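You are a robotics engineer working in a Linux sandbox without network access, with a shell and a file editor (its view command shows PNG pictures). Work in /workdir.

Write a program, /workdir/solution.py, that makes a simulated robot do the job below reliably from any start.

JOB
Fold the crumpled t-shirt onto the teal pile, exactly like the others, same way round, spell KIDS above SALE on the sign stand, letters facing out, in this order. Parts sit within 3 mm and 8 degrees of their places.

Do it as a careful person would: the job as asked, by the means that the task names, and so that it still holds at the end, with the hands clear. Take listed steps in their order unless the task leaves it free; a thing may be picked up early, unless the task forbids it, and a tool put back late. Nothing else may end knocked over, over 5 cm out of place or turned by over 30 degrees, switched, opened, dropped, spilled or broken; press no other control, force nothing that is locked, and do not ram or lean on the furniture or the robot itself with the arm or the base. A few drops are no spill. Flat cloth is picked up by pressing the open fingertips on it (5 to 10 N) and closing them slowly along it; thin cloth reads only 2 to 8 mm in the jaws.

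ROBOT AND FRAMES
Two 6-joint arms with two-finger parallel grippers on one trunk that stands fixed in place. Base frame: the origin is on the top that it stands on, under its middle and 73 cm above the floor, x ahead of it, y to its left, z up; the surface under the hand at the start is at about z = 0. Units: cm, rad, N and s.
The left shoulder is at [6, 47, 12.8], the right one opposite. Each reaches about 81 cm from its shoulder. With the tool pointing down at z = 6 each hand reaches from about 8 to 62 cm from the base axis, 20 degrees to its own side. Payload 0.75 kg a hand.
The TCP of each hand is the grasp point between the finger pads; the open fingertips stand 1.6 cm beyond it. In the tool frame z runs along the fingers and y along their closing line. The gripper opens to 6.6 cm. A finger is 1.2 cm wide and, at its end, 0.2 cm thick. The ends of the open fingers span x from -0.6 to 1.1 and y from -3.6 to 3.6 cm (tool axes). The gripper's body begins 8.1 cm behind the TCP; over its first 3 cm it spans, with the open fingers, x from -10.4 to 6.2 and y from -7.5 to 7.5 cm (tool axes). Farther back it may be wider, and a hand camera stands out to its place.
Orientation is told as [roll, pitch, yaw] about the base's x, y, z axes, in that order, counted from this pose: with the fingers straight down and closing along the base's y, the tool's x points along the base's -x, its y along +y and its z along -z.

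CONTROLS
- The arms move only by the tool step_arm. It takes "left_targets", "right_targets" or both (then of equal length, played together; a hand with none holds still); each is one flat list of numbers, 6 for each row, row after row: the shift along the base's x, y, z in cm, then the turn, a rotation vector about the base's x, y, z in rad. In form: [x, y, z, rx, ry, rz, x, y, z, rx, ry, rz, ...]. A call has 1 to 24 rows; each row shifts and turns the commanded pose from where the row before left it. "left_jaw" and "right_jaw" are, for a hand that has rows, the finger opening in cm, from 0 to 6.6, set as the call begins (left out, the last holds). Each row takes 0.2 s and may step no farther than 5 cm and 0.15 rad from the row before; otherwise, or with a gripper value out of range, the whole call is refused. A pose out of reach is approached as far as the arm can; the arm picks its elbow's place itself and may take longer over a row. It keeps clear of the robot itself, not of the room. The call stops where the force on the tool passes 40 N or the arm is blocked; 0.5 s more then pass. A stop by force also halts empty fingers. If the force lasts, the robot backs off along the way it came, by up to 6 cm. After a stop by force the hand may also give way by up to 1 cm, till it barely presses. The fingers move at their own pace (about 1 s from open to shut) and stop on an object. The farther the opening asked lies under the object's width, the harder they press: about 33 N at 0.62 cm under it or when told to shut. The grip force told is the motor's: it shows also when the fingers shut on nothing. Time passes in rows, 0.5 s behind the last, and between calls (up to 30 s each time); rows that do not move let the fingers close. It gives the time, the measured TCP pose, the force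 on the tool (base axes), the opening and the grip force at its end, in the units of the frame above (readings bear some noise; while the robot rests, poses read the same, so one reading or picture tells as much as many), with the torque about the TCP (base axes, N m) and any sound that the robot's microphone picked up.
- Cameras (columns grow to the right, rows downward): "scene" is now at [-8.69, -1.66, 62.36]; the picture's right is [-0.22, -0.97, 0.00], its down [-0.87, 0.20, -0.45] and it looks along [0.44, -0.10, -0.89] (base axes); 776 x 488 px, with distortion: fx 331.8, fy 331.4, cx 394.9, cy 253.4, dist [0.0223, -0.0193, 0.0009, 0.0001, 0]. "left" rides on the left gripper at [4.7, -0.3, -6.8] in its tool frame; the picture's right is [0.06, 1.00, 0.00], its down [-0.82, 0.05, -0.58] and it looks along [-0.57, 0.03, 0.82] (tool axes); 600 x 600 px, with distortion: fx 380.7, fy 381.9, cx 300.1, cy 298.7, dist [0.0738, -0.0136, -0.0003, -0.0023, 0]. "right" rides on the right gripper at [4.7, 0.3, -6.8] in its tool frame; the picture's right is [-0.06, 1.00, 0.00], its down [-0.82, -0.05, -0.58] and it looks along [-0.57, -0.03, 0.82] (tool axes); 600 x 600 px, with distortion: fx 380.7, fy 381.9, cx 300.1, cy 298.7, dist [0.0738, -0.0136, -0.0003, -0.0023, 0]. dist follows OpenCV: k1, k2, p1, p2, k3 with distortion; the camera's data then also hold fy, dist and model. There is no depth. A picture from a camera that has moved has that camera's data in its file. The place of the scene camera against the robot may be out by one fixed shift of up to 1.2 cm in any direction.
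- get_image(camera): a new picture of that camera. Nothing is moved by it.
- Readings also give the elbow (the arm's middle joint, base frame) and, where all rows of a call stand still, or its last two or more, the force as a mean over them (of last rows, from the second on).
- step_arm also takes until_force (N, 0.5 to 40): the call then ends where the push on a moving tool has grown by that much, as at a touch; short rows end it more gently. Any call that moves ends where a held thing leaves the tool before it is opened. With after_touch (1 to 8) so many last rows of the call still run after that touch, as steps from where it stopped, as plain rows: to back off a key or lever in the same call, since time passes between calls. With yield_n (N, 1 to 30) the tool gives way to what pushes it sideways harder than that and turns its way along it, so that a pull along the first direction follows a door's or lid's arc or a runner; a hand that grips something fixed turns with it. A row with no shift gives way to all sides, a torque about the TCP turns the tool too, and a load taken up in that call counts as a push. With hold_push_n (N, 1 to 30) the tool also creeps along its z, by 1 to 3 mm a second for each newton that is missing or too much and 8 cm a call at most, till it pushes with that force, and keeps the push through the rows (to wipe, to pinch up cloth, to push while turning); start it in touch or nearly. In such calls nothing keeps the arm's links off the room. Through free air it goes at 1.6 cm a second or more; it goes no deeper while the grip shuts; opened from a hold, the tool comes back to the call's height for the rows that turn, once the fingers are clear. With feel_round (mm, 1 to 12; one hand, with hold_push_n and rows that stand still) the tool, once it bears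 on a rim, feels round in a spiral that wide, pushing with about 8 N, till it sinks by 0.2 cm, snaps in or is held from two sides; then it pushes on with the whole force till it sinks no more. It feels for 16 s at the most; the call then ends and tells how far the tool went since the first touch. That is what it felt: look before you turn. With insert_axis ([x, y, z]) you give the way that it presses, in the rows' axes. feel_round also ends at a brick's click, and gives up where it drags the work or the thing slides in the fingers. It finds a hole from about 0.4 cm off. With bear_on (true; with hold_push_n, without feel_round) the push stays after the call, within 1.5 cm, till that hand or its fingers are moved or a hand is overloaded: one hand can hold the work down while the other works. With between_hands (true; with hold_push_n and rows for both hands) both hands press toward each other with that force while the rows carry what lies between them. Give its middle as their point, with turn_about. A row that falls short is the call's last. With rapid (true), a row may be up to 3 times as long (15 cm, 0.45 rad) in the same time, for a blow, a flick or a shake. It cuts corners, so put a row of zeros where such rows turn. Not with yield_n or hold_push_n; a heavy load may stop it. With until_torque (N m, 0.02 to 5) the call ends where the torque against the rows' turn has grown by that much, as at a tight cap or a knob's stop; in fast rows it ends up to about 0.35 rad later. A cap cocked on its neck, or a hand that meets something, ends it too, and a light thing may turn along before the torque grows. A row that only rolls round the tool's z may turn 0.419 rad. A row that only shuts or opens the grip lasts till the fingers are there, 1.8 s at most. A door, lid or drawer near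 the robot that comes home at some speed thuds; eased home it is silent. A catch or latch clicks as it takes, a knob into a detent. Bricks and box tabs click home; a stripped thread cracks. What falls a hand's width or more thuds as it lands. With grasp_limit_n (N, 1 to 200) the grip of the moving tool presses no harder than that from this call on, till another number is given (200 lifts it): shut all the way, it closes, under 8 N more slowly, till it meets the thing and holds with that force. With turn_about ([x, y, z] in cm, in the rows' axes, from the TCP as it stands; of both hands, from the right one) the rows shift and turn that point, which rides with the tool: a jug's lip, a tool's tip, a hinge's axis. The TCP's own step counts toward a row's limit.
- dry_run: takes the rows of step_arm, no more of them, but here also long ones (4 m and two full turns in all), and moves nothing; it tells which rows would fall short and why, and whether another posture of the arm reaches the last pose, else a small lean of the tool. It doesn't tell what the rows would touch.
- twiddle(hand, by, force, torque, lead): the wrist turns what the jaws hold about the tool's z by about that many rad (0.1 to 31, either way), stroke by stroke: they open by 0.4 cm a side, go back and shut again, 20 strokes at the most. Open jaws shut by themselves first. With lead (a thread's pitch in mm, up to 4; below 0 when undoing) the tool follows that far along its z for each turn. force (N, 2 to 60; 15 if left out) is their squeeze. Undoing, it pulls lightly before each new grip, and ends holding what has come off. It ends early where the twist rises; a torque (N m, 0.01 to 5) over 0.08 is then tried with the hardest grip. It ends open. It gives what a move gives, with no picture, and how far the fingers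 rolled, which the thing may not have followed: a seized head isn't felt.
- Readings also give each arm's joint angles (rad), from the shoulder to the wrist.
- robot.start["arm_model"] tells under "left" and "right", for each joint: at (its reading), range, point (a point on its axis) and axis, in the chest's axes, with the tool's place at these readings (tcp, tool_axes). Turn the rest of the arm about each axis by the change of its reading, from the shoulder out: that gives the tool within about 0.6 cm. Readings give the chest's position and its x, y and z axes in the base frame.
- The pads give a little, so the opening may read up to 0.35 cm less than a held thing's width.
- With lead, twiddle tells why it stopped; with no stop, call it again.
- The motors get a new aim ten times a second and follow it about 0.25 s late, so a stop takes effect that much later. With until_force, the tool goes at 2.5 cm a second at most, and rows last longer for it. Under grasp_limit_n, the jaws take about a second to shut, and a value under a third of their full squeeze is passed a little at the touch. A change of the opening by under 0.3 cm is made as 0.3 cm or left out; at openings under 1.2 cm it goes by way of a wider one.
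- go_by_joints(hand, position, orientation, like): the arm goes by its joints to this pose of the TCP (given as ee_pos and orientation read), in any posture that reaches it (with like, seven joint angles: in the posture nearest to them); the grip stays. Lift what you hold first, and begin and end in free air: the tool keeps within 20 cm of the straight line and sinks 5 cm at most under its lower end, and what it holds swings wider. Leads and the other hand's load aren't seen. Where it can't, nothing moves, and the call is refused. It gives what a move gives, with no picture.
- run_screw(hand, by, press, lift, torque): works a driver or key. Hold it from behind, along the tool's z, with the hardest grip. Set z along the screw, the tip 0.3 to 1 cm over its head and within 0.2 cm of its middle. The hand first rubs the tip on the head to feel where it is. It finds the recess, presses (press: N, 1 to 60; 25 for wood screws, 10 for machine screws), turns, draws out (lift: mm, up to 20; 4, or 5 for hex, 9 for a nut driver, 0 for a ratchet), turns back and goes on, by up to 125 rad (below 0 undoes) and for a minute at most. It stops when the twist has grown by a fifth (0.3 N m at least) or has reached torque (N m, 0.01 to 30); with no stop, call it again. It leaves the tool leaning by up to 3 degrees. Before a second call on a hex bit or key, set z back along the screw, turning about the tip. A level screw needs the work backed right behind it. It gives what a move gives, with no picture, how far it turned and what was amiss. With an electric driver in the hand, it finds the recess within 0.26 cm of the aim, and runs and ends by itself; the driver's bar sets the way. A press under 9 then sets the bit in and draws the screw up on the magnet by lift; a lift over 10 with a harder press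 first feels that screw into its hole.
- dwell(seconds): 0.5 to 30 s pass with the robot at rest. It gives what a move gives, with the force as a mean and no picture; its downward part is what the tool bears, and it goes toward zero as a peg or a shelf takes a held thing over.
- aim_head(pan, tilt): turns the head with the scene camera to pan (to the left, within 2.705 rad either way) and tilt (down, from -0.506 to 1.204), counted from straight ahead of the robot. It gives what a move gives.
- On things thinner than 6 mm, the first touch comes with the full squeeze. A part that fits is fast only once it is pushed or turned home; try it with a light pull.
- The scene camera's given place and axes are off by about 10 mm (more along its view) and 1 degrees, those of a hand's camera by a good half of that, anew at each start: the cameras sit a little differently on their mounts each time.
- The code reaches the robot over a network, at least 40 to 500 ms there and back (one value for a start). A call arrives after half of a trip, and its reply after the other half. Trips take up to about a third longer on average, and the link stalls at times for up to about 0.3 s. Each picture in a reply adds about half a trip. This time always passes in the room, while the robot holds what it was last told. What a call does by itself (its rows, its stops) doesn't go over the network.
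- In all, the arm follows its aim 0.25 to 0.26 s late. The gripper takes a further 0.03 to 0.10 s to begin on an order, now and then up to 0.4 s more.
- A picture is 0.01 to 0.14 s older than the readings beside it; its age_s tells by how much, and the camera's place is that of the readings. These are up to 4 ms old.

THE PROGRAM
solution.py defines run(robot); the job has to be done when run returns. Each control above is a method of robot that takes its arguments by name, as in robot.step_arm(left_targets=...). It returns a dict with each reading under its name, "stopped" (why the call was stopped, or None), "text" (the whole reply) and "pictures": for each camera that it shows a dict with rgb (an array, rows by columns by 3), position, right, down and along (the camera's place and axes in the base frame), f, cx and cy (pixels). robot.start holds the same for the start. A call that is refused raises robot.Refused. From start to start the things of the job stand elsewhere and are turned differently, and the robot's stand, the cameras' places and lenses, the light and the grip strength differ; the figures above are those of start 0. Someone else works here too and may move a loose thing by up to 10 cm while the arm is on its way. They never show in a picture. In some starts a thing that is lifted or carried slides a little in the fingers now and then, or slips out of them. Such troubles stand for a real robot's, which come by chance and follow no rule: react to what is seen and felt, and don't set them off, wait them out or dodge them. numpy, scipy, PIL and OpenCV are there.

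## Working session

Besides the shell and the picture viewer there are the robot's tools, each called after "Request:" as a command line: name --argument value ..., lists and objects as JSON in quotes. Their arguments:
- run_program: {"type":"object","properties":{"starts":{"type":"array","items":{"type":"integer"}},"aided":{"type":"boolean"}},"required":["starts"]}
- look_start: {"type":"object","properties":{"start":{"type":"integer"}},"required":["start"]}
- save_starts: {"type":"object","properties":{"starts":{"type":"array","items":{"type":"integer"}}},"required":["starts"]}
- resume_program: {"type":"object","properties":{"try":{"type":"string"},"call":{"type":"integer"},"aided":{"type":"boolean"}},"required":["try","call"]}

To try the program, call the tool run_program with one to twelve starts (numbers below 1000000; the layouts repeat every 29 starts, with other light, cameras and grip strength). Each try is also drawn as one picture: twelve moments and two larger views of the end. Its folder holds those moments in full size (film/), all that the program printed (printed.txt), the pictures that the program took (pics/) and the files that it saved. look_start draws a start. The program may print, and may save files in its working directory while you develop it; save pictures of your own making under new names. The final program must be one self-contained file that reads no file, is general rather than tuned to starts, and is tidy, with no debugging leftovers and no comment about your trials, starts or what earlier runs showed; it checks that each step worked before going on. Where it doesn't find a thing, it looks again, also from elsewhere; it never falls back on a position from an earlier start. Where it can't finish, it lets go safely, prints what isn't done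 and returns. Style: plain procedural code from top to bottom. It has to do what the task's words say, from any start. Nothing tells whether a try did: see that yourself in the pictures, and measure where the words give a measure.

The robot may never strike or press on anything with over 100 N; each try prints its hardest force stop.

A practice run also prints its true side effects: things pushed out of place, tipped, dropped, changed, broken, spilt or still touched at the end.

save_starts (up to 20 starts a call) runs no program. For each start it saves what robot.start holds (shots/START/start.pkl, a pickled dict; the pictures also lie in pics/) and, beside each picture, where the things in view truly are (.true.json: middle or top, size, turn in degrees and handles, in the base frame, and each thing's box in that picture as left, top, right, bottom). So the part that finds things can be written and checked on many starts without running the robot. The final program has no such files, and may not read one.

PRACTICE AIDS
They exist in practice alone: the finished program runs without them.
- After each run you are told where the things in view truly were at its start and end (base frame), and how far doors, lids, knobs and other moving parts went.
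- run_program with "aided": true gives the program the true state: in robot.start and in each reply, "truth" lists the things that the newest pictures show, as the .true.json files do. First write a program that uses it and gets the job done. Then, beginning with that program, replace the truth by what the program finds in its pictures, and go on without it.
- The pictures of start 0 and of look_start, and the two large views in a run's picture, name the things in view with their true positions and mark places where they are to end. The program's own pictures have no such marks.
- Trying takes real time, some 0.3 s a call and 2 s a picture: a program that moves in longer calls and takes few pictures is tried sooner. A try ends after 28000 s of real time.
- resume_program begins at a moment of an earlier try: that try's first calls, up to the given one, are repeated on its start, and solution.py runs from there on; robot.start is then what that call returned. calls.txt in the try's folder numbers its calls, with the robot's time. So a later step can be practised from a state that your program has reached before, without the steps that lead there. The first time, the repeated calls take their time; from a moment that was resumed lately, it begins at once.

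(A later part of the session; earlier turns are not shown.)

```bash
cd /workdir && cat src/e_spread.py
```

```text
# ---------------------------------------------------------------- handling cloth

MAT = level_grid((2, 66), (-36, 38), .3, .25)
BODY = 31.3


def shirt_cells():
    """The points of the table that the shirt covers, as the head sees it."""
    view = look('scene')
    pile = cover(view, [placed(corners(PILE[0]) * 1.15, S['pile'])])
    mask = cv2.medianBlur(np.uint8(teal(*tinted(view, MAT)) & (sample(view, MAT, pile) < .5)), 3)
    parts = blobs(cv2.morphologyEx(mask, cv2.MORPH_CLOSE, np.ones((5, 5))), 800)
    if not parts:
        raise Trouble('the shirt is not in sight')
    return MAT[binary_fill_holes(parts[0]), :2]


def curtain(x, half, heights):
    """An upright grid across the lane, for looking at hanging cloth."""
    return np.roll(level_grid((S['lane'] - half, S['lane'] + half), heights, x, .25), 1, -1)


def print_shows(grid):
    red, green, blue = tinted(look('scene'), grid)
    cloth = binary_fill_holes(cv2.morphologyEx(np.uint8(teal(red, green, blue)), cv2.MORPH_CLOSE, np.ones((5, 5))))
    return np.count_nonzero(cloth & (red > .85 * green) & (green > .25)) > 130


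def own_cells(cells, frame):
    return turned(cells - frame[:2], -frame[3])


def outline(own, side, x, reach=1.):
    """How far the cloth stands out to one side, at a place along it."""
    return np.max(side * own[abs(own[:, 0] - x) < reach, 1], initial=0)


def tip_toward(cells, way, size=3.):
    """The middle of the bit of cloth that stands out farthest along a bearing."""
    tip = cells[(cells @ unit(way)).argmax()]
    return cells[norm(cells - tip) < size].mean(0)


def over_spot(hand, spot, height):
    """The pose that points at a spot on the table, leaning only so that both fingertips still touch."""
    leans = spot[4:] + np.outer(sorted(np.linspace(-.9, .9, 37), key=abs), unit(spot[3]))
    lean = leans[within_reach(hand, spot[:3] + [0, 0, height], leans).argmax()]
    fingers = pointing(lean)
    return np.r_[spot[:3] + fingers * height / fingers[2], spot[3], lean]


def nip(spots, attempt, jaw=5.5, above=10, slides=None):
    """Presses the open fingertips on the cloth and closes them along it. Gives the hands that have no hold."""
    hands = list(spots)
    lows = {h: over_spot(h, spots[h], 3.4) for h in hands}
    follow({h: [lows[h] + [0, 0, above - 3.4, 0, 0, 0]] for h in hands}, jaw=jaw)
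    follow({h: [lows[h]] for h in hands}, step=2.5)
    if S['reading']['stopped']:
        return hands
    settle(hands, tries=1)
    push = min(4 + 1.5 * attempt, 8)
    hold(hands, 6, hold_push_n=push)
    show('down', *hands) #dbg
    slides = {h: np.r_[slides[h] if slides else (0, 0), 0, 0, 0, 0] for h in hands}
    send({h: np.outer([.4, .3, .3, 0, 0], slides[h]) for h in hands}, 0, hold_push_n=push)
    S['aim'].update({h: measured(h) - [0, 0, .5, 0, 0, 0] for h in hands})
    show('nip', *hands) #dbg
    return [h for h in hands if width(h) < .12]


def carry(ways, **options):
    """Moves hands that hold cloth."""
    follow(ways, **options)
    if S['reading']['stopped'] or min(width(h) for h in ways) < .07:
        raise Trouble('the cloth has slipped')


def let_go(hands, jaw=5.5):
    hold(hands, 1, jaw)
    follow({h: [S['aim'][h] + [0, 0, max(0, 16 - S['aim'][h][2]), 0, 0, 0]] for h in hands})
    park(hands)


def drop():
    """Puts down whatever cloth the hands still hold, and takes them away."""
    for hand in HANDS:
        if .07 < width(hand) < 2 and S['aim'][hand][2] > 12:
            move(hand, (32, S['lane'] + 11 * SIDE[hand], 12, azimuth(hand, (32, 0))))
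    let_go(HANDS)


def abreast(points, apart, rolls, inward=0):
    """Ways for both hands' fingertips, side by side, through points given by x and z, or also by y and a turn."""
    ways = {h: [] for h in HANDS}
    for point, (h, roll) in itertools.product(points, zip(HANDS, rolls)):
        x, z, y, turn = (*point, S['lane'], 0)[:4]
        outward = SIDE[h] * unit(PI / 2 + turn)
        at = outward * apart / 2 + (x, y)
        roll = azimuth(h, at) + np.clip(roll + turn - azimuth(h, at), -2.5, 2.5)
        ways[h].append(tip_at(h, (*at, z, roll, *(-inward * outward))))
    return ways


def stretch(x, z, apart, most, rolls):
    """Draws the hands apart till the cloth no longer sags between them. Gives their distance."""
    for _ in range(3):
        carry(abreast([(x, z)], apart, rolls))
        middle = (fingertip(LEFT) + fingertip(RIGHT)) / 2
        grid = curtain(middle[0], apart / 4, (middle[2] - 20, middle[2]))
        cloth = cv2.medianBlur(np.uint8(teal(*tinted(look('scene'), grid))), 5)
        sag = middle[2] - np.percentile((cloth * grid[..., 2]).max(1), 20)
        slack = min(most, np.hypot(apart, 2 * sag)) - apart
        print('sag', apart, norm(fingertip(LEFT) - fingertip(RIGHT)), sag, slack) #dbg
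        apart += slack
        if slack < 1.2:
            break
    return apart


# ---------------------------------------------------------------- spreading the shirt

def take_tip(hand, choose, above=10):
    """Nips the place that is chosen from the shirt's outline."""
    for attempt in range(4):
        cells = shirt_cells()
        spot = choose(cells, 3. + attempt)
        inward = bearing(cells[norm(cells - spot) < 8].mean(0) - spot)
        roll = azimuth(hand, spot) + np.clip(roll_for(hand, spot, inward) - azimuth(hand, spot), -.4 * attempt, .4 * attempt)
        lean = .04 * attempt * unit(roll + PI / 2) * np.sign(np.sin(inward - roll))
        if not nip({hand: np.r_[spot, 0, roll, lean]}, attempt, above=above):
            return
        let_go([hand])
    raise Trouble('the cloth cannot be picked up')


def trail(hand):
    """Hangs the shirt from one hand and draws it out. Gives the chooser of the tip that hung lowest."""
    side = SIDE[hand]
    end = 26 if hand == LEFT else S['lane'] - 25
    carry({hand: [(*S['aim'][hand][:2], 14), (38, 3 * side, 53, -.9 * side), (26, end - 12 * side, 27, -1.1 * side), (18, end, 14, -1.1 * side)]})
    grip = S['aim'][hand][:2]
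    return lambda cells, size: tip_toward(cells, bearing(cells[norm(cells - grip).argmax()] - grip), size)


def lay_toward():
    """Hangs the shirt between the hands and draws it onto the table, toward the robot."""
    apart = np.clip(norm(fingertip(LEFT) - fingertip(RIGHT)), 20, 43)
    carry({h: [(*S['aim'][h][:2], 13)] for h in HANDS})
    apart = stretch(40, 40, apart, 45, (0, 0))
    carry(abreast([(54, 40), (49, 30), (20, 2.2)], apart, (0, 0), .5), step=4)


def find_hem(cells):
    """The middle and the outward bearing of the hem, if it lies open."""
    found = []
    for way in np.radians(np.arange(-180, 180, 2)):
        own = turned(cells, -way)
        edge = np.percentile(own[:, 0], 99)
        strip = own[own[:, 0] > edge - 17, 1]
        middle = np.median(strip)
        filled = np.sign(BODY / 2 - abs(strip - middle)).sum() / (16 * 17 * BODY)
        found.append((filled, turned([edge + .3, middle], way), way))
    filled, middle, way = max(found, key=lambda hem: hem[0])
    print('hem', middle, way, filled) #dbg
    return (middle, way) if filled > .955 else None


def bare_hem():
    """From any heap: gets the shirt by two tips that leave its hem lying open, and lets go."""
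    hand = LEFT
    take_tip(hand, lambda cells, size: tip_toward(cells, 2.4, size), above=14)
    for turn in range(4):
        choose = trail(hand)
        keep = turn > 0 and norm(choose(shirt_cells(), 3) - S['aim'][hand][:2]) > 25
        if not keep:
            let_go([hand])
        hand = OTHER[hand]
        take_tip(hand, choose)
        if keep:
            break
    else:
        raise Trouble('the shirt does not hang out')
    changes = []
    while True:
        lay_toward()
        cells = shirt_cells()
        if find_hem(cells) or len(changes) == 5:
            break
        hand = LEFT if tip_toward(cells, 0)[1] > S['lane'] else RIGHT
        hand = OTHER[hand] if changes[-2:] == [hand, hand] else hand
        changes.append(hand)
        let_go([hand])
        take_tip(hand, lambda cells, size: tip_toward(cells[cells[:, 0] > cells[:, 0].max() - 7], .6 * SIDE[hand], size))
    let_go(HANDS)


def lay_by_hem(cells, middle, way, attempt):
    """Lifts the shirt by its hem's corners and lays it on its front, still held. False if it has only been turned toward that."""
    along = min((way + PI / 2, way - PI / 2), key=lambda a: max(norm(middle + SIDE[h] * 14 * unit(a) - SHOULDER[h][:2]) for h in HANDS))
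    ends = cells[norm(cells - middle) < 21]
    spots, inset = {}, 1.15 + .15 * attempt
    for h in HANDS:
        outward, sideways = unit(way), SIDE[h] * unit(along)
        near = cells[norm(cells - ends[(ends @ (outward + sideways)).argmax()]) < 5]
        spot = outward * (np.percentile(near @ outward, 85) - inset) + sideways * (np.percentile(near @ sideways, 85) - inset)
        spots[h] = np.r_[spot, 0, roll_for(h, spot, along), -(.03 + .015 * attempt) * sideways]
    if nip(spots, attempt + 1, 4.5):
        raise Trouble('the hem cannot be picked up')
    turn = wrap(along - PI / 2)
    rolls = [spots[h][3] - turn for h in HANDS]
    x, y = middle - 6 * unit(way)
    carry(abreast([(x, 13, y, turn), (36, 31, S['lane'], turn / 2)], 26.5, rolls))
    apart = stretch(34, 45.5, 26.5, 30, rolls) + .7
    if print_shows(curtain(34, 12, (4, 34))):
        carry(abreast([(35, 45, 6, -PI / 4)] + [(34, z, y, -PI / 2) for z, y in ((41, 13), (15, 15), (7, 4), (2, -14))], apart, rolls))
        return False
    carry(abreast([(11, 46)], apart, rolls))
    carry(abreast([(17, 41), (44, 10), (51, 4), (56.5, 1.6)], apart, rolls), step=4.9)
    return True


def neck_of(own):
    """The two points of the neck, on cloth that lies along its frame's x."""
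    return np.array([tip_toward(own[abs(own[:, 1] - 5.5 * side) < 4], PI, 1) - [.5, 0] for side in (1, -1)])


def spread_pose():
    """The frame, from the neck toward the hem, and the length of a shirt that lies spread with its hem held; None if it does not."""
    cells = shirt_cells()
    frame = upright(*(fingertip(LEFT) + fingertip(RIGHT))[:2] / 2 + [1.2, 0], 0, 0)
    own, xs = own_cells(cells, frame), np.arange(-22, -4.)
    slope, offset = np.polyfit(xs, [(outline(own, 1, x) - outline(own, -1, x)) / 2 for x in xs], 1)
    hem = shifted(frame, [0, offset, 0], slope)
    tips = neck_of(own_cells(cells, hem))
    neck = placed([*tips.mean(0), 0], hem)
    frame, length = upright(*neck, bearing(hem[:3] - neck)), norm(hem[:3] - neck)
    own = own_cells(cells, frame)
    body = min(outline(own, side, x) for side in (1, -1) for x in np.arange(8, length - 5))
    sleeves = [outline(own, side, 14) for side in (1, -1)]
    print('pose', frame[:4], 'length', length, 'body', body, 'sleeves', *sleeves, 'tips', *tips) #dbg
    if abs(frame[3]) < .2 and 41.3 < length < 46 and body > 13.5 and min(sleeves) > 16.8 and np.ptp(tips[:, 0]) < 2.5 and not print_shows(MAT):
        return frame, length


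def spread_shirt():
    """Gets the shirt lying flat on its front, with its hem away from the robot and in both hands."""
    tries = 0
    for _ in range(20):
        cells = shirt_cells()
        hem = find_hem(cells)
        try:
            if not hem or tries > 4:
                tries = 0
                bare_hem()
                continue
            tries += 1
            if lay_by_hem(cells, *hem, tries - 1):
                tries += 1
                found = spread_pose()
                if found:
                    return found
            let_go(HANDS, 4)
        except Trouble as trouble:
            print(trouble)
            drop()
    raise Trouble('the shirt cannot be spread')
```

```bash
cd /workdir && cat src/f_fold.py; cat dev/shim.py dev/r1.py build.sh
```

```text
# ---------------------------------------------------------------- folding the shirt

HALF = 8.45
SUN = np.array([-3.6, 0, 0])


def in_frame(frame, hand, x, y, z, roll=0, lean=0):
    """A hand's pose on its own side of a frame's x axis, rolled and leaning toward that axis."""
    side = SIDE[hand]
    return np.r_[placed([x, side * y, z], frame), frame[3] - side * roll, turned([0, -side * lean], frame[3])]


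def mirrored(frame, points):
    return {h: [tip_at(h, in_frame(frame, h, *point)) for point in points] for h in HANDS}


def fold_hem_corners(frame):
    """Brings the held corners of the hem in toward the middle, and lets go."""
    ways = {}
    for h in HANDS:
        x, y, _ = abs(local(fingertip(h), frame))
        radius, roll = y - HALF + .4, -SIDE[h] * (S['aim'][h][3] - frame[3])
        ways[h] = [tip_at(h, in_frame(frame, h, x - t / 6, y - radius * (1 - np.cos(t)), 2 + .85 * radius * np.sin(t), roll, min(.65, t / 3)))
                   for t in np.arange(1, 7) * PI / 6]
    carry(ways, step=2.5)
    settle(HANDS, tries=1)
    show('over', *HANDS) #dbg
    hold(HANDS, 1, 1.8)
    rise(HANDS, 8, step=2)
    let_go(HANDS, 3)


def fold_sleeve(hand, frame):
    """Takes a sleeve by its outer edge and lays it across the back."""
    side = SIDE[hand]
    inward = turned([0, -side], frame[3])
    for attempt in range(4):
        start = outline(own_cells(shirt_cells(), frame), side, 14) - 2.4 - .2 * attempt
        if not nip({hand: in_frame(frame, hand, 14, start + 2, 0, 0, .05 + .04 * attempt)}, attempt, 4, 8, {hand: 2 * inward}):
            break
        let_go([hand])
    else:
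        raise Trouble('the sleeve cannot be picked up')
    radius = start - HALF - .35
    arc = [in_frame(frame, hand, 13 + np.cos(t), start - radius * (1 - np.cos(t)), .4 + t / 2.5 + radius * np.sin(t)) - [0, 0, 0, 0, t / 6.5, 0]
           for t in np.arange(1, 9) * PI / 8]
    carry({hand: [tip_at(hand, pose) for pose in arc]}, step=3)
    settle([hand], .4, 1)
    for _ in range(2):
        own = own_cells(shirt_cells(), frame)
        excess = np.mean([outline(own, side, x) for x in range(10, 17)]) - HALF - .2
        print('excess', hand, excess) #dbg
        if excess < .3:
            break
        carry({hand: [S['aim'][hand] + np.r_[min(1.7 * excess, 4) * inward, 0, 0, 0, 0]]}, step=1.5)
    show('over', hand) #dbg
    hold([hand], 1, 1.6)
    move(hand, S['aim'][hand] + np.r_[1.5 * inward, 4, 0, 0, 0], step=1.5)
    let_go([hand], 3)


def fold_strip(frame, length):
    """Folds both sides onto the back. Gives the frame and the length of the strip."""
    fold_hem_corners(frame)
    for hand in HANDS:
        fold_sleeve(hand, frame)
    cells = shirt_cells()
    own = own_cells(cells, frame)
    hem = placed([length, (outline(own, 1, length - 4) - outline(own, -1, length - 4)) / 2, 0], frame)
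    neck = placed([*neck_of(own).mean(0), 0], frame)
    frame, length = upright(*neck, bearing(hem - neck)), norm(hem - neck) - .5
    edges = [outline(own_cells(cells, frame), side, x, 2) for side in (1, -1) for x in np.arange(4, length - 4, 4)]
    print('strip', frame[:4], length, np.round(edges, 1)) #dbg
    if min(edges) < 6.3 or max(edges) > 11.2:
        raise Trouble('the sides are not folded straight')
    return frame, length


def nip_sides(cells, frame, x, roll, least):
    """Takes both side edges with all that lies under them. Gives the frame between the hands and half their distance."""
    edges = {h: outline(own_cells(cells, frame), SIDE[h], x, 1.5) for h in HANDS}
    follow(mirrored(frame, [(x + 4 * np.sign(roll), 14, 13, roll, .3)]))
    hands = HANDS
    for attempt in range(3):
        nip({h: in_frame(frame, h, x, edges[h] - 1.5, 0, roll, .2) for h in hands}, attempt, 5, 8,
            {h: turned([0, -SIDE[h] * min(1.8 + .4 * attempt, 2.5)], frame[3]) for h in hands})
        hands = [h for h in hands if width(h) < least]
        if not hands:
            ys = [local(fingertip(h), frame)[1] for h in HANDS]
            return shifted(frame, [0, np.mean(ys), 0]), (ys[0] - ys[1]) / 2
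        hold(hands, 1, 3)
        follow({h: [in_frame(frame, h, x, edges[h] - .5, 8, roll, .2)] for h in hands}, step=2)
    raise Trouble('the folded edges cannot be picked up')


def release_sides(frame, x, half, z):
    send({h: in_frame(upright(0, 0, 0, frame[3]), h, 0, -.4, .5) * [1, 1, 1, 0, 0, 0] for h in HANDS}, 3.2)
    hold(HANDS, 2)
    S['aim'].update({h: measured(h) for h in HANDS})
    follow(mirrored(frame, [(x, half + 3, z + 3.2, 0, .7), (x, 14, z + 10, 0, .6)]), step=2)
    park()


def far_end(cells, frame):
    own = own_cells(cells, frame)
    return np.percentile(own[abs(own[:, 1]) < 6, 0], 99)


def fold_across(frame, length):
    """Turns the collar's half over onto the hem's half, like a page."""
    cells, x = shirt_cells(), 4.2
    middle, half = nip_sides(cells, frame, x, PI, .2)
    carry(mirrored(middle, [(x + .8, half + .8, 2.8, PI - .4, .5), (x + 3.8, half + 1, 6, PI - 1.1, .75), (x + 9.8, half + 1, 11.5, PI / 2, .75)]), step=2.5)
    drift = np.clip(far_end(shirt_cells(), frame) - far_end(cells, frame), -4, 0)
    print('drift', drift) #dbg
    end = length + drift + 7.2 - x
    # The hands come down narrow, which keeps the sleeves in, and roll last, which lays the collar out.
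    page = [(x + 18.5, 1, 17.5, PI / 2), (end - 9, -.5, 16, PI / 2), (end - 4, -1, 12.5, PI / 2), (end - 1.5, .3, 8, 1.4),
            (end - .3, 1.7, 4.5, 1.2), (end, 1.7, 3.8, .5), (end, 1.6, 3.2, -.1)]
    carry(mirrored(frame, [(along, half + wider, z, roll, .75) for along, wider, z, roll in page]), step=2.5)
    settle(HANDS, tries=1)
    show('over', *HANDS) #dbg
    release_sides(frame, end, half + 1.6, 3.2)


def see_print(view, near, z):
    """The pose of a folded shirt, going by the sun and the white wave of its print."""
    grid = level_grid(near[0] + np.array([-13, 9]), near[1] + np.array([-11, 11]), z, .1)
    red, green, blue = tinted(view, grid)
    cloth = teal(red, green, blue)
    if cloth.mean() < .2:
        return None
    bright = binary_fill_holes(cv2.morphologyEx(np.uint8(cloth), cv2.MORPH_CLOSE, np.ones((15, 15)))) & (green > 1.25 * np.median(green[cloth]))
    for sun in blobs(bright & (blue < .75 * green), 1200):
        middle = grid[sun].mean(0)
        for wave in blobs(bright & (blue > .85 * green) & (red > .7 * green) & (norm(grid - middle) < 8.5), 400):
            return shifted(upright(*middle[:2], 0, -np.polyfit(grid[wave, 1], grid[wave, 0], 1)[0]), -SUN)


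def neat_bundle(cells, frame):
    """The frame at the middle of a neat bundle's fold, and how far its print lies to the left."""
    boxes = {turn: np.percentile(turned(cells, -turn), (2, 98), 0) for turn in frame[3] + np.arange(-.3, .3, .01)}
    turn = min(boxes, key=lambda turn: np.prod(np.diff(boxes[turn], axis=0)))
    bundle, size = upright(*turned(boxes[turn].mean(0), turn), 0, turn), np.diff(boxes[turn], axis=0)[0] / .96
    filled, stray = len(cells) / 16 / size.prod(), (abs(own_cells(cells, bundle)) - size / 2).max()
    shown = see_print(look('scene'), bundle, 2)
    print('bundle', bundle[:4], size, filled, stray, shown is not None and local(shown[:3], bundle)[:2], shown is not None and shown[3] - turn) #dbg
    if shown is not None:
        along, beside, _ = local(placed(SUN, shown), bundle)
        print('sun', size[0] / 2 - along, beside) #dbg
        if 20.8 < size[0] < 26 and 16.8 < size[1] < 21.8 and filled > .86 and stray < 1.8 and abs(beside) < 2 and 11.5 < size[0] / 2 - along < 17.3:
            return shifted(bundle, [-size[0] / 2, 0, 0]), beside
    raise Trouble('the fold is not neat')


# ---------------------------------------------------------------- laying the shirt on the pile

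def push_pile(hand, goal):
    """Slides the pile to the left or the right, with two fingertips at its lowest edge."""
    a, d = S['pile'][:2], goal[:2]
    side, run = np.sign(a[1] - d[1]), norm(d - a) / 3
    b, c = a - side * run * unit(S['pile'][3] / 2 + PI / 2), d + side * run * unit(goal[3] + PI / 2)
    if run > 10:
        b[0] = max(b[0], STAND_ASIDE[0] + 19.3)
    track = [upright(*((1 - t) ** 3 * a + 3 * t * (1 - t) * ((1 - t) * b + t * c) + t ** 3 * d), 0,
                     bearing(side * ((1 - t) ** 2 * (b - a) + 2 * t * (1 - t) * (c - b) + t * t * (d - c))) + PI / 2) for t in np.linspace(0, 1, 13)]
    track = [pile for pile in track if hand == LEFT or pile[1] < 24]

    def beside(pile, y, z):
        return np.r_[placed([0, side * y, z], pile), pile[3] + side * PI / 2, turned([0, -side * .27], pile[3])]

    # The table ends close to the pile's left, so on that side its height is felt farther along.
    spot = track[9] if side > 0 else track[0]
    rise([hand], 18)
    move(hand, beside(spot, 13.5, 18), jaw=OPEN)
    move(hand, beside(spot, 13.5, 3.2), step=2.5)
    hold([hand], 10, hold_push_n=6)
    S['aim'][hand] = measured(hand) - [0, 0, .5, 0, 0, 0]
    z = min(measured(hand)[2], 2.7) + .5
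    show('touch', hand) #dbg
    if side > 0:
        move(hand, beside(spot, 13.5, 14), beside(track[0], 13.5, 14))
    move(hand, beside(track[0], 13.5, z), step=2.5)
    settle([hand], .2)
    show('start', hand) #dbg
    move(hand, beside(track[0], 9, z), step=1.5)
    for _ in range(8):
        ahead = [beside(pile, 10.6, S['aim'][hand][2]) for pile in track if side * (S['aim'][hand][1] - beside(pile, 10.6, z)[1]) > .5]
        show('leg', hand) #dbg
        if not ahead:
            break
        if not move(hand, *ahead[:4], step=1.5, hold_push_n=2):
            move(hand, S['aim'][hand] + [0, side, .3, 0, 0, 0])
    move(hand, S['aim'][hand] + [0, 3 * side, 1.5, 0, 0, 0], S['aim'][hand] + [0, 4 * side, 13, 0, 0, 0], step=2.5)
    park([hand])


def fetch_pile(fold):
    """Pushes the pile in front of the bundle's fold."""
    goal = shifted(fold, [-14, 0, 0])
    for _ in range(3):
        push_pile(LEFT, goal)
        shown = see_print(look('scene'), goal, PILE_TOP)
        S['pile'] = find(lambda view: see_pile(view, goal[1] + 3), 'the pile') if shown is None else shown
        print('pile', S['pile'][:4], 'goal', goal[:4]); truth('folded teal t-shirt') #dbg
        if abs(S['pile'][1] - goal[1]) < 3:
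            return
    raise Trouble('the pile cannot be fetched')


def return_pile(home):
    """Pushes the pile back to where it stood, the right hand beginning and the left ending."""
    for _ in range(5):
        if abs(S['pile'][1] - home[1]) < 2.5:
            return
        push_pile(RIGHT if S['pile'][1] < 16 else LEFT, home)
        S['pile'] = find(lambda view: see_pile(view, 5, 6), 'the pile')
        print('pile', S['pile'][:4], 'home', home[:4]); truth('folded teal t-shirt') #dbg
    raise Trouble('the pile cannot be pushed back')


def lay_on_pile(cells, fold, beside):
    """Takes the bundle by the ends of its fold and draws it up onto the pile, steering by its print."""
    middle, half = nip_sides(cells, fold, 2.1, 0, .35)
    half += 1.4
    pile = shifted(S['pile'], [0, local(middle[:3], fold)[1], 0])
    carry(mirrored(middle, [(3.1, half, 3.5, -.3, .5), (4.6, half, 8, -.8, .75), (3.6, half, 12.5, -.9, .75)]), step=2)
    carry(mirrored(pile, [(7, half, 13, -.9, .75), (0, half, 13, -.8, .75), (-3, half, 10.5, -.6, .75), (-4.8, half, 7.6, -.25, .75)]), step=2)
    grip = shifted(pile, [-4.8, 0, 0])
    for short, z, roll in ((1.5, 7, -.1), (0, 6.6, 0)):
        shown = see_print(look('scene'), S['pile'], z - .6)
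        if shown is None:
            raise Trouble('the print does not show on the pile')
        goal = shifted(S['pile'], [1 + short, beside, 0])
        print('shown', local(shown[:3], goal)[:2], shown[3] - goal[3]) #dbg
        grip = shifted(goal, local(grip[:3], shown), np.clip(grip[3] - shown[3], -.25, .25))
        carry(mirrored(grip, [(0, half, z, roll, .75)]), step=1)
    show('laid', *HANDS) #dbg
    release_sides(grip, 0, half, 6.4)
    shown = see_print(look('scene'), S['pile'], 6)
    print('shown', local(shown[:3], goal)[:2], shown[3] - goal[3]) #dbg
    if shown is None or norm((shown - goal)[:2]) > 2 or abs(shown[3] - goal[3]) > .16:
        raise Trouble('the shirt does not lie square on the pile')


def take_off_pile():
    """Gets a shirt that has gone wrong off the pile and onto the table beyond it."""
    beyond = shifted(S['pile'], [29, 0, 0])
    holders = [h for h in HANDS if .07 < width(h) < 2]
    hand = (holders + [LEFT])[0]
    hold([OTHER[hand]], 1, 4)
    rise(HANDS, 16, step=2)
    park([OTHER[hand]])
    if not holders:
        let_go([hand])
        grid = shifted(S['pile'], [0, 0, 0])[:3] + level_grid((18, 24), (-14, 14), 1, .5)
        if teal(*tinted(look('scene'), grid)).mean() > .3:
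            return
        for attempt, y in enumerate((0, 4, -4)):
            if not nip({hand: shifted(S['pile'], [5, y, PILE_TOP + 1.5], -SIDE[hand] * PI / 4)}, attempt, above=14):
                break
            let_go([hand])
    move(hand, (*S['aim'][hand][:2], 40), (beyond[0] - 12, beyond[1], 42), (*beyond[:2], 8), step=3)
    let_go([hand])


def fold_shirt(home):
    """Folds the shirt on the table, and brings the pile to it for laying it on."""
    for _ in range(4):
        try:
            frame, length = fold_strip(*spread_shirt())
            truth('teal t-shirt') #dbg
            fold_across(frame, length)
            truth('teal t-shirt') #dbg
            cells = shirt_cells()
            fold, beside = neat_bundle(cells, frame)
        except Trouble as trouble:
            print(trouble)
            drop()
            continue
        fetch_pile(fold)
        try:
            lay_on_pile(cells, fold, beside)
            truth('teal t-shirt', 'folded teal t-shirt') #dbg
            return return_pile(home)
        except Trouble as trouble:
            print(trouble)
            take_off_pile()
            return_pile(home)
    raise Trouble('the shirt is not folded onto the pile')


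import builtins, pickle, time
class Late(Exception): pass
def print(*a):
    with open('log.txt', 'a') as f:
        builtins.print('[%.0f]' % S['reading']['t'], *[np.round(x, 2).tolist() if isinstance(x, (np.ndarray, float, np.floating)) else x for x in a], file=f)
log = print
_send = send
def send(rows, jaw=None, **options):
    if S['reading']['t'] > S.get('until', 1e9):
        raise Late
    r = _send(rows, jaw, **options)
    extra = [l.split('can: ')[-1][:70] for l in r['text'].split('\n') if 'out of reach' in l or 'sound' in l]
    if r['stopped'] and 'force' in r['stopped']:
        builtins.print(r['text'], file=open('stops.txt', 'a'))
    if r['stopped'] or extra:
        log('STOP', (r['stopped'] or '').replace('the force on the tool passed its limit', 'F').split('(the readings')[0], extra, *[measured(h) for h in rows])
    return r
def show(tag, *hs):
    r = S['reading']
    for h in hs:
        log(tag, h, measured(h), 'w', r[h + '_width'], 'F', r[h + '_wrist_force'], 'aim', S['aim'][h][:3])
def truth(*names):
    T = S['robot'].get_image(camera='scene').get('truth') or []
    for t in T:
        if t['name'] in names:
            log('TRUE', t['name'][:6], {k: v for k, v in t.items() if k not in ('name', 'size', 'box', 'foot_top_z')})
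    return T
def init(robot):
    S.update(robot=robot, reading=robot.start, aim={}, fix={})
    S['aim'].update({h: measured(h) for h in HANDS})
def dump(name='S.pkl'):
    pickle.dump({k: v for k, v in S.items() if k not in ('robot', 'reading', 'aim')}, open(name, 'wb'))

def run(robot):
    init(robot)
    calibrate()
    home = S['pile'] = find(see_pile, 'the pile')
    S['lane'] = np.clip(find(see_tray, 'the tray')[:, 1].max() + 22, -4, 0)
    print('pile', S['pile'], 'lane', S['lane'])
    dump()
    try:
        carry_stand(STAND_ASIDE, (20, 23), 5.5)
        S['until'] = 520
        fold_shirt(home)
        truth('teal t-shirt', 'folded teal t-shirt')
    except (Trouble, Late) as t:
        print('TROUBLE', repr(t))
#!/bin/sh
# usage: build.sh [dev scripts]
cd /workdir
if [ -n "$1" ]; then cat src/[a-y]_*.py dev/shim.py > solution.py; for f in "$@"; do cat dev/$f.py >> solution.py; done; else cat src/*.py | grep -v '#dbg' > solution.py; fi
python -m py_compile solution.py
```

```bash
cd /workdir/tmp && cat lg.sh; cat tops2.py; cat dev.py; ls ../runs | tail -20; ls ../runs/053_start35; sh lg.sh 053_start35 "zzz" 200 | tail -70
```

```text
cut -c1-400 /workdir/runs/$1/log.txt | grep -v "${2:-down}" | sed "s/ aim.*//; s/, /,/g; s/'own_corners.*'neck/neck/; s/'open_share.*//" | cut -c1-${3:-175}
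ls /workdir/runs/$1/pics | grep png | sed 's/_scene.png//; s/.png//' | tr '\n' ' '
# usage: tops2.py res x0,x1,y0,y1 ncols RUN:start:i,j,k ...   (corrected camera, 10 cm ticks)
import sys,glob
from dev import *
res=float(sys.argv[1]); x0,x1,y0,y1=[float(v) for v in sys.argv[2].split(',')]; n=int(sys.argv[3]); rows=[]
for a in sys.argv[4:]:
    run,s,idx=a.split(':',2); d=f'/workdir/runs/{run}_start{s}'
    fs=sorted(glob.glob(d+'/pics/*scene.png'),key=lambda f:int(f.split('/')[-1].split('_')[0]))
    num=lambda f:int(f.split('/')[-1].split('_')[0])
    fs=eval('fs['+idx+']') if ':' in idx else [f for f in fs if num(f) in eval('['+idx+']')]
    try: fix=pickle.load(open(d+'/S.pkl','rb'))['fix']['scene']
    except FileNotFoundError: fix=np.zeros(6)
    last=-9
    for f in fs:
        skip=':' in idx and num(f)==last+1; last=num(f)
        if skip: continue
        v=corrected(V(loadpic(f[:-4])),fix); im=flip(sample(v,level_grid((x0,x1),(y0,y1),.4,res)))
        H,W=im.shape[:2]
        for x in range(-100,100,10):
            for y in range(-100,100,10): cv2.circle(im,(int(W-1-(y-y0)/res),int(H-1-(x-x0)/res)),1,(255,0,0) if y else (255,255,255),-1)
        cv2.putText(im,f'{s}:{num(f)}',(2,12),0,.45,(255,255,0)); rows.append(im)
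save('m',grid(rows,min(n,len(rows))))
import sys,glob,json,pickle
from common import save,grid,loadpic
for f in sorted(glob.glob('/workdir/src/[a-y]_*.py')): exec(open(f).read())
S.update(aim={},fix={})
def V(p):
    v=dict(p); v['at']=np.array(v['position'],float); v['axes']=np.array([v['right'],v['down'],v['along']],float); return v
def data(s,run='026'): return pickle.load(open(f'/workdir/runs/{run}_start{s}/data.pkl','rb'))
def flip(im): return np.ascontiguousarray(np.clip(im,0,255).astype(np.uint8)[::-1,::-1])
STARTS=[0,1,2,3,4,6,10,14,20,22,24,28]
np.set_printoptions(precision=2,suppress=True,linewidth=200)
def overlay(v,solid,pose,hidden=(),g=.6,k=1):
    im=cv2.resize((255*(v['rgb']/255.)**g).astype(np.uint8),None,fx=k,fy=k,interpolation=cv2.INTER_CUBIC)
    P,_=visible_edges(solid,local(v['at'],pose))
    for u in project(v,placed(P,pose)): cv2.circle(im,tuple(int(t) for t in (u+.5)*k),1,(0,255,0),-1)
    for h in hidden: cv2.polylines(im,[cv2.convexHull((project(v,h)*k).astype(np.int32))],True,(255,255,0))
    return im
045_start3
046_start3
047_start3
048_start3
049_start3
050_start3
051_start3
052_start3
053_start30
053_start31
053_start33
053_start35
053_start38
053_start40
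053_start42
053_start45
053_start47
053_start49
053_start51
053_start55
S.pkl
calls.txt
film
film.png
log.txt
pics
printed.txt
solution.py
[154] hem [35.92,-6.39] -0.42 0.57
[165] down right [31.72,-12.84,2.18,0.92,-0.0,-0.0] w 5.51 F [-0.2,1.1,1.2]
[168] nip right [31.73,-12.78,1.92,0.92,0.0,0.01] w 0.23 F [-0.5,-0.2,6.8]
[172] sag 31.18 30.98 9.25 5.07
[173] sag 36.26 35.32 8.75 4.0
[174] sag 40.26 39.32 7.5 2.7
[179] hem [38.05,12.37] 1.19 0.86
[190] down left [48.94,6.62,2.08,-0.74,0.07,-0.07] w 5.47 F [0.7,-0.7,4.7]
[197] nip left [48.54,6.07,2.03,-0.75,0.07,-0.07] w 0.34 F [1.7,-3.4,6.0]
[201] sag 42.82 42.42 6.5 1.93
[202] sag 44.75 43.93 4.5 0.25
[207] hem [49.03,-2.08] 0.03 0.99
[212] hem [49.0,-2.05] 0.03 1.0
[218] down left [47.35,11.3,1.96,0.04,0.0,-0.02] w 4.48 F [0.5,0.4,7.5]
[218] down right [47.6,-15.63,1.82,0.03,0.0,0.03] w 4.52 F [-0.7,-1.0,6.1]
[225] nip left [47.11,11.0,1.96,0.04,-0.0,-0.03] w 0.46 F [0.6,-2.3,6.8]
[225] nip right [47.29,-14.99,1.85,0.04,0.0,0.04] w 0.46 F [-1.3,1.0,6.6]
[229] sag 26.5 26.41 0.25 0.0
[235] pose [13.81,-6.81,0.0,0.06] length 43.41 body 15.39 sleeves 21.96 19.33 tips [-43.22,4.88] [-43.59,-5.27]
[239] over left [55.67,-0.77,2.94,0.01,0.14,-0.7] w 0.27 F [-8.7,6.5,0.6]
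[239] over right [54.73,-7.59,3.18,-0.01,-0.06,0.63] w 0.42 F [-7.6,-4.2,-0.3]
[253] down left [26.49,13.61,2.32,0.06,0.0,-0.04] w 3.99 F [0.1,-0.9,1.3]
[255] nip left [26.79,11.97,2.15,0.07,0.0,-0.04] w 0.3 F [-1.9,4.8,5.6]
[258] excess left -0.35
[258] over left [26.17,-5.94,2.99,0.07,-0.43,-0.12] w 0.3 F [-3.4,4.2,2.2]
[272] down right [28.85,-24.22,2.46,0.06,-0.01,0.04] w 4.03 F [0.6,1.3,2.4]
[273] nip right [28.67,-22.5,2.07,0.06,-0.01,0.04] w 0.23 F [-2.2,-3.7,8.7]
[276] excess right 0.33
[277] excess right -0.2
[277] over right [26.79,-7.01,3.19,0.06,-0.48,-0.01] w 0.23 F [-2.8,-4.8,1.7]
[284] strip [14.83,-6.05,0.0,0.04] 41.84 [8.7,8.5,8.4,8.2,8.4,8.3,8.2,8.0,7.8,9.4,9.6,9.1,8.6,8.4,8.3,8.8,8.8,8.7]
[295] down left [18.68,1.75,2.3,-3.09,0.0,-0.18] w 5.02 F [0.2,1.5,9.8]
[295] down right [19.45,-14.29,2.43,3.19,-0.02,0.19] w 5.05 F [0.2,0.9,2.4]
[297] nip left [18.79,0.15,2.21,-3.09,-0.0,-0.18] w 0.42 F [-0.6,5.2,4.5]
[297] nip right [19.34,-12.73,2.04,3.19,-0.02,0.18] w 0.38 F [-1.1,-4.0,6.6]
[300] drift 0.0
[308] over left [58.87,4.51,4.49,0.13,0.09,-0.76] w 0.34 F [-8.0,4.9,0.0]
[308] over right [59.77,-12.68,4.41,-0.05,-0.05,0.73] w 0.3 F [-9.6,-2.8,0.7]
[316] bundle [52.73,-3.98,0.0,0.0] [23.45,19.8] 0.99 1.26 [2.6,1.21] 0.13
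[316] sun 12.7 0.76
[325] touch left [29.88,20.09,1.82,1.43,-0.02,-0.26] w 6.57 F [0.1,1.4,7.2]
[330] start left [31.65,54.41,2.3,1.61,0.0,-0.28] w 6.57 F [-0.8,-0.6,1.4]
[331] leg left [31.84,50.22,1.99,1.6,-0.01,-0.28] w 6.57 F [4.1,2.2,-2.2]
[334] leg left [32.42,36.79,2.02,1.41,-0.06,-0.27] w 6.57 F [-2.8,1.1,0.7]
[337] leg left [30.55,22.59,1.88,1.44,-0.05,-0.26] w 6.54 F [-3.3,11.0,10.1]
[340] leg left [26.97,7.15,1.93,1.57,-0.0,-0.26] w 6.57 F [-2.2,4.4,1.0]
[345] pile [25.95,-2.83,0.0,-0.01] goal [27.01,-4.08,0.0,0.0]
[353] down left [43.28,4.63,2.35,0.01,-0.01,-0.2] w 4.98 F [0.1,0.3,3.6]
[353] down right [43.34,-12.81,2.21,0.01,0.01,0.21] w 5.02 F [0.2,0.7,3.3]
[354] nip left [43.39,2.9,2.49,0.01,-0.0,-0.2] w 0.53 F [-5.4,5.7,6.9]
[354] nip right [43.4,-11.0,2.41,0.01,0.01,0.21] w 0.72 F [-2.3,-2.9,6.1]
[362] shown [2.54,0.22] 0.05
[363] shown [1.61,0.0] -0.01
[364] laid left [17.04,6.25,7.6,-0.05,-0.06,-0.74] w 0.49 F [2.0,-8.1,-1.1]
[364] laid right [16.48,-11.42,7.77,-0.08,0.04,0.72] w 0.65 F [2.7,7.2,-1.5]
[371] shown [0.0,0.21] 0.03
[380] touch right [23.86,-15.33,1.84,-1.75,0.07,0.25] w 6.61 F [0.7,-0.1,2.3]
[382] start right [23.49,-16.17,2.3,-1.74,0.04,0.25] w 6.61 F [1.3,2.8,-3.9]
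[383] leg right [24.36,-12.22,2.59,-1.73,0.04,0.26] w 6.61 F [-0.7,-4.2,0.7]
[386] leg right [26.83,0.8,3.43,-1.79,0.06,0.26] w 6.61 F [-1.8,-5.5,-0.6]
[388] leg right [29.57,11.79,3.61,-1.73,0.06,0.29] w 6.61 F [-3.0,-9.4,2.8]
[394] pile [31.28,23.14,0.0,-0.19] home [32.28,41.09,0.0,0.08]
[403] touch left [29.95,9.4,3.77,-1.68,-0.0,0.27] w 6.57 F [-1.3,1.3,4.6]
[405] start left [29.91,9.41,3.81,-1.67,0.03,0.24] w 6.57 F [2.7,-6.3,19.5]
[406] leg left [29.79,13.03,3.81,-1.68,0.03,0.22] w 6.57 F [0.6,-10.6,20.7]
[408] leg left [31.03,20.14,3.71,-1.66,0.0,0.29] w 6.57 F [2.8,-4.9,-1.1]
[410] leg left [32.13,26.0,3.67,-1.59,-0.02,0.28] w 6.57 F [2.3,-5.3,1.0]
[412] leg left [33.12,30.46,3.66,-1.49,-0.04,0.28] w 6.57 F [2.2,-4.5,1.5]
[422] pile [31.14,41.37,0.0,-0.03] home [32.28,41.09,0.0,0.08]
000_left 000_right 000 003 005 007 010 013_left 014_right 018 019 020 024_left 027_left 041 042 043 058 068 069 079 081 085 095 097 101 110 112 116 125 127 129 131 135 144 146 148 152 161 162 165 166 174 181 187 194 196 202 203 204 214 224 225 226 241 242 251 253 259 260 273 274 289 291 294 298 300 301 
```

```bash
cd /workdir/tmp && for s in 49 51 55; do echo == $s; sh lg.sh 053_start$s "down\|nip\|sag\|over\|excess" 150 | sed -n '/bundle/,$p' | tail -42 | head -41; done
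```

```text
== 49
[205] bundle [51.62,-4.4,0.0,0.07] [22.34,22.09] 0.96 2.0 [1.29,0.59] -0.13
[205] sun 13.46 1.04
[205] the fold is not neat
[208] hem [50.7,6.73] 1.64 0.72
[266] hem [51.21,-5.21] -0.07 1.0
[270] hem [51.2,-5.2] -0.07 1.0
[291] pose [15.58,-8.05,0.0,0.11] length 41.91 body 14.97 sleeves 20.74 18.49 tips [-41.43,5.42] [-42.37,-4.22]
[342] strip [16.55,-7.78,0.0,0.11] 40.41 [8.9,8.9,8.7,8.2,8.0,8.0,7.9,7.8,7.5,9.0,9.2,9.0,8.5,8.3,8.2,7.8,7.7,7.6]
[358] drift -0.29
[373] bundle [51.94,-4.04,0.0,0.14] [21.02,19.71] 0.97 1.16 [2.14,0.66] -0.02
[373] sun 11.97 0.71
[382] touch left [26.9,18.83,1.92,1.56,0.01,-0.25] w 6.59 F [-0.3,-0.8,2.3]
[388] start left [29.74,61.14,2.3,1.55,-0.01,-0.28] w 6.59 F [-2.3,-3.3,0.1]
[389] leg left [29.78,56.94,2.25,1.55,-0.02,-0.28] w 6.59 F [3.7,2.1,-1.8]
[392] leg left [29.4,40.07,1.74,1.48,-0.04,-0.28] w 6.59 F [3.3,0.4,-1.4]
[396] leg left [27.27,22.03,1.81,1.53,-0.02,-0.27] w 6.59 F [-1.9,3.0,0.5]
[400] leg left [26.71,3.82,1.57,1.71,0.04,-0.26] w 6.59 F [-1.1,4.9,0.8]
[405] pile [23.62,-6.57,0.0,-0.02] goal [27.69,-7.56,0.0,0.14]
[422] shown [2.27,0.33] 0.05
[423] shown [1.91,-0.23] -0.02
[424] laid left [14.91,2.39,7.36,-0.04,-0.04,-0.73] w 0.48 F [2.0,-5.2,-1.3]
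[424] laid right [14.42,-13.82,7.91,-0.05,0.03,0.72] w 0.82 F [2.1,4.9,-0.3]
[431] shown [-0.25,0.28] 0.05
[440] touch right [20.41,-18.68,2.39,-1.83,0.09,0.24] w 6.59 F [0.7,0.5,3.0]
[442] start right [20.1,-19.65,2.87,-1.83,0.07,0.25] w 6.59 F [0.9,4.2,-2.0]
[443] leg right [21.13,-15.85,3.06,-1.83,0.07,0.25] w 6.59 F [-2.2,-3.7,0.3]
[447] leg right [25.92,0.25,3.26,-1.71,0.03,0.26] w 6.59 F [-1.8,-7.4,3.5]
[449] leg right [27.54,9.27,3.46,-1.66,0.02,0.25] w 6.59 F [-2.8,-9.1,2.2]
[454] pile [28.32,20.72,0.0,-0.13] home [29.5,47.59,0.0,-0.03]
[462] touch left [27.14,7.45,1.63,-1.64,-0.02,0.27] w 6.59 F [0.0,-1.1,0.4]
[465] start left [27.37,7.26,2.27,-1.64,0.01,0.29] w 6.59 F [-1.2,3.7,-1.1]
[466] leg left [27.54,11.26,2.09,-1.64,0.0,0.29] w 6.59 F [2.8,-6.2,-1.9]
[468] leg left [28.22,18.76,1.79,-1.62,-0.0,0.28] w 6.59 F [3.0,-4.9,-1.9]
[470] leg left [28.68,27.57,1.57,-1.61,0.0,0.28] w 6.57 F [2.3,-5.1,0.1]
[472] leg left [29.1,36.7,1.69,-1.61,-0.0,0.28] w 6.59 F [2.1,-2.8,-1.9]
[477] pile [30.55,49.52,0.0,-0.21] home [29.5,47.59,0.0,-0.03]
000_left 000_right 000 003 005 007 010 013_left 014_right 018 019 020 023_left 028_left 032_left 045 046 047 060 069 070 080 082 086 096 097 100 101 110 118 120 126 134 136 142 143 144 154 164 165 166 170 171 183 192 193 201 203 207 216 217 220 221 229 236 242 249 255 256 257 266 275 276 277 293 294 303 305 311 312 324 325 339 340 341 == 51
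[432] bundle [51.07,-0.19,0.0,-0.02] [21.56,19.7] 0.97 1.32 [2.07,-0.6] 0.08
[432] sun 12.3 -0.89
[441] touch left [29.1,25.78,2.01,1.43,-0.02,-0.25] w 6.58 F [1.0,-0.1,2.4]
[447] start left [32.55,65.29,2.45,1.56,-0.01,-0.28] w 6.58 F [0.6,0.7,3.1]
[448] leg left [32.23,60.88,1.97,1.56,-0.02,-0.29] w 6.58 F [3.5,2.5,-1.1]
[451] leg left [32.37,45.27,1.69,1.42,-0.06,-0.27] w 6.58 F [3.0,2.5,0.4]
[454] leg left [29.19,28.28,2.03,1.41,-0.06,-0.26] w 6.58 F [-2.6,2.4,1.6]
[457] leg left [26.31,11.24,1.29,1.55,-0.01,-0.26] w 6.58 F [-1.0,3.8,-0.7]
[462] pile [26.09,0.98,0.0,-0.07] goal [26.29,0.25,0.0,-0.02]
[478] shown [2.37,0.05] -0.02
[480] shown [1.47,0.11] 0.02
[481] laid left [17.45,7.83,7.65,-0.06,-0.06,-0.74] w 0.6 F [2.3,-9.2,-1.0]
[481] laid right [16.97,-7.34,7.79,-0.08,0.05,0.73] w 0.55 F [3.4,10.8,-1.2]
[488] shown [0.31,0.73] 0.06
[497] touch right [24.52,-11.44,1.73,-1.71,0.07,0.25] w 6.6 F [0.1,0.4,1.9]
[499] start right [24.07,-12.51,2.18,-1.71,0.03,0.26] w 6.6 F [1.3,4.0,-2.4]
[500] leg right [24.78,-8.53,2.57,-1.71,0.03,0.26] w 6.6 F [-2.3,-6.5,2.9]
[503] leg right [27.23,7.08,1.69,-1.73,0.04,0.25] w 6.6 F [-3.3,-6.8,-0.9]
[504] leg right [28.16,11.37,1.41,-1.74,0.04,0.25] w 6.6 F [-4.8,-12.0,2.8]
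[510] pile [30.48,23.06,0.0,-0.14] home [32.43,51.8,0.0,-0.02]
[519] touch left [29.32,9.38,1.83,-1.64,-0.02,0.27] w 6.53 F [-1.4,0.0,14.3]
[521] TROUBLE Late()
000_left 000_right 000 003 005 007 010 013_left 014_right 018 019 020 023_left 027_left 031_left 044 045 046 060 071 072 081 083 085 089 098 100 104 113 114 121 130 131 134 138 147 148 151 155 156 168 177 178 186 188 192 201 203 205 209 217 218 221 222 230 237 243 251 257 258 259 268 277 278 279 294 295 304 306 312 313 325 326 == 55
[400] bundle [52.87,-3.94,0.0,0.07] [23.77,19.19] 0.99 0.77 [2.62,0.22] -0.09
[400] sun 12.85 0.54
[410] touch left [28.84,18.53,2.05,1.46,-0.01,-0.26] w 6.6 F [-3.0,7.6,17.2]
[416] start left [32.98,53.27,2.36,1.51,-0.03,-0.28] w 6.57 F [-2.6,-1.8,0.1]
[418] leg left [32.87,49.26,2.19,1.52,-0.04,-0.28] w 6.57 F [3.6,1.2,-0.9]
[421] leg left [32.07,35.48,1.94,1.4,-0.06,-0.27] w 6.57 F [0.0,1.3,-0.2]
[424] leg left [28.98,20.77,2.37,1.44,-0.05,-0.26] w 6.57 F [-2.5,2.6,1.1]
[427] leg left [26.71,5.68,2.02,1.65,0.01,-0.26] w 6.57 F [-1.5,6.4,3.0]
[432] pile [24.45,-4.59,0.0,-0.1] goal [27.06,-5.83,0.0,0.07]
[450] shown [3.87,1.82] 0.06
[452] shown [1.75,0.24] -0.0
[454] laid left [15.04,3.32,7.96,-0.15,-0.12,-0.74] w 0.63 F [1.4,-3.7,1.5]
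[454] laid right [12.88,-13.41,8.23,-0.17,0.02,0.72] w 0.42 F [0.2,5.7,-0.3]
[462] shown [-0.13,0.05] 0.04
[472] touch right [21.19,-16.64,2.13,-1.83,0.1,0.25] w 6.6 F [0.1,-0.3,3.0]
[473] start right [20.87,-17.67,2.63,-1.83,0.06,0.26] w 6.6 F [2.4,3.1,-2.2]
[475] leg right [21.92,-13.95,2.74,-1.83,0.06,0.25] w 6.6 F [-1.7,-4.8,0.1]
[478] leg right [25.8,-0.97,3.21,-1.77,0.04,0.25] w 6.6 F [-1.9,-5.6,1.0]
[480] leg right [28.24,9.91,3.49,-1.73,0.03,0.25] w 6.6 F [-4.6,-8.3,-0.2]
[486] pile [30.12,20.33,0.0,-0.19] home [32.36,39.85,0.0,-0.12]
[495] touch left [28.86,6.56,3.75,-1.68,-0.0,0.27] w 6.6 F [0.2,-1.6,8.0]
[498] start left [28.83,6.68,3.86,-1.67,0.04,0.24] w 6.6 F [0.9,-5.9,23.3]
[500] leg left [28.54,10.0,3.87,-1.68,0.05,0.21] w 6.57 F [1.1,-13.2,22.9]
[502] leg left [29.59,18.03,3.76,-1.69,0.02,0.28] w 6.6 F [3.0,-5.3,-1.5]
[504] leg left [30.32,24.59,3.7,-1.68,0.02,0.28] w 6.6 F [3.3,-3.4,-0.9]
[506] leg left [30.98,29.48,3.59,-1.69,0.02,0.28] w 6.6 F [3.7,-3.9,-1.5]
[522] cannot find the pile
[522] TROUBLE Late()
```

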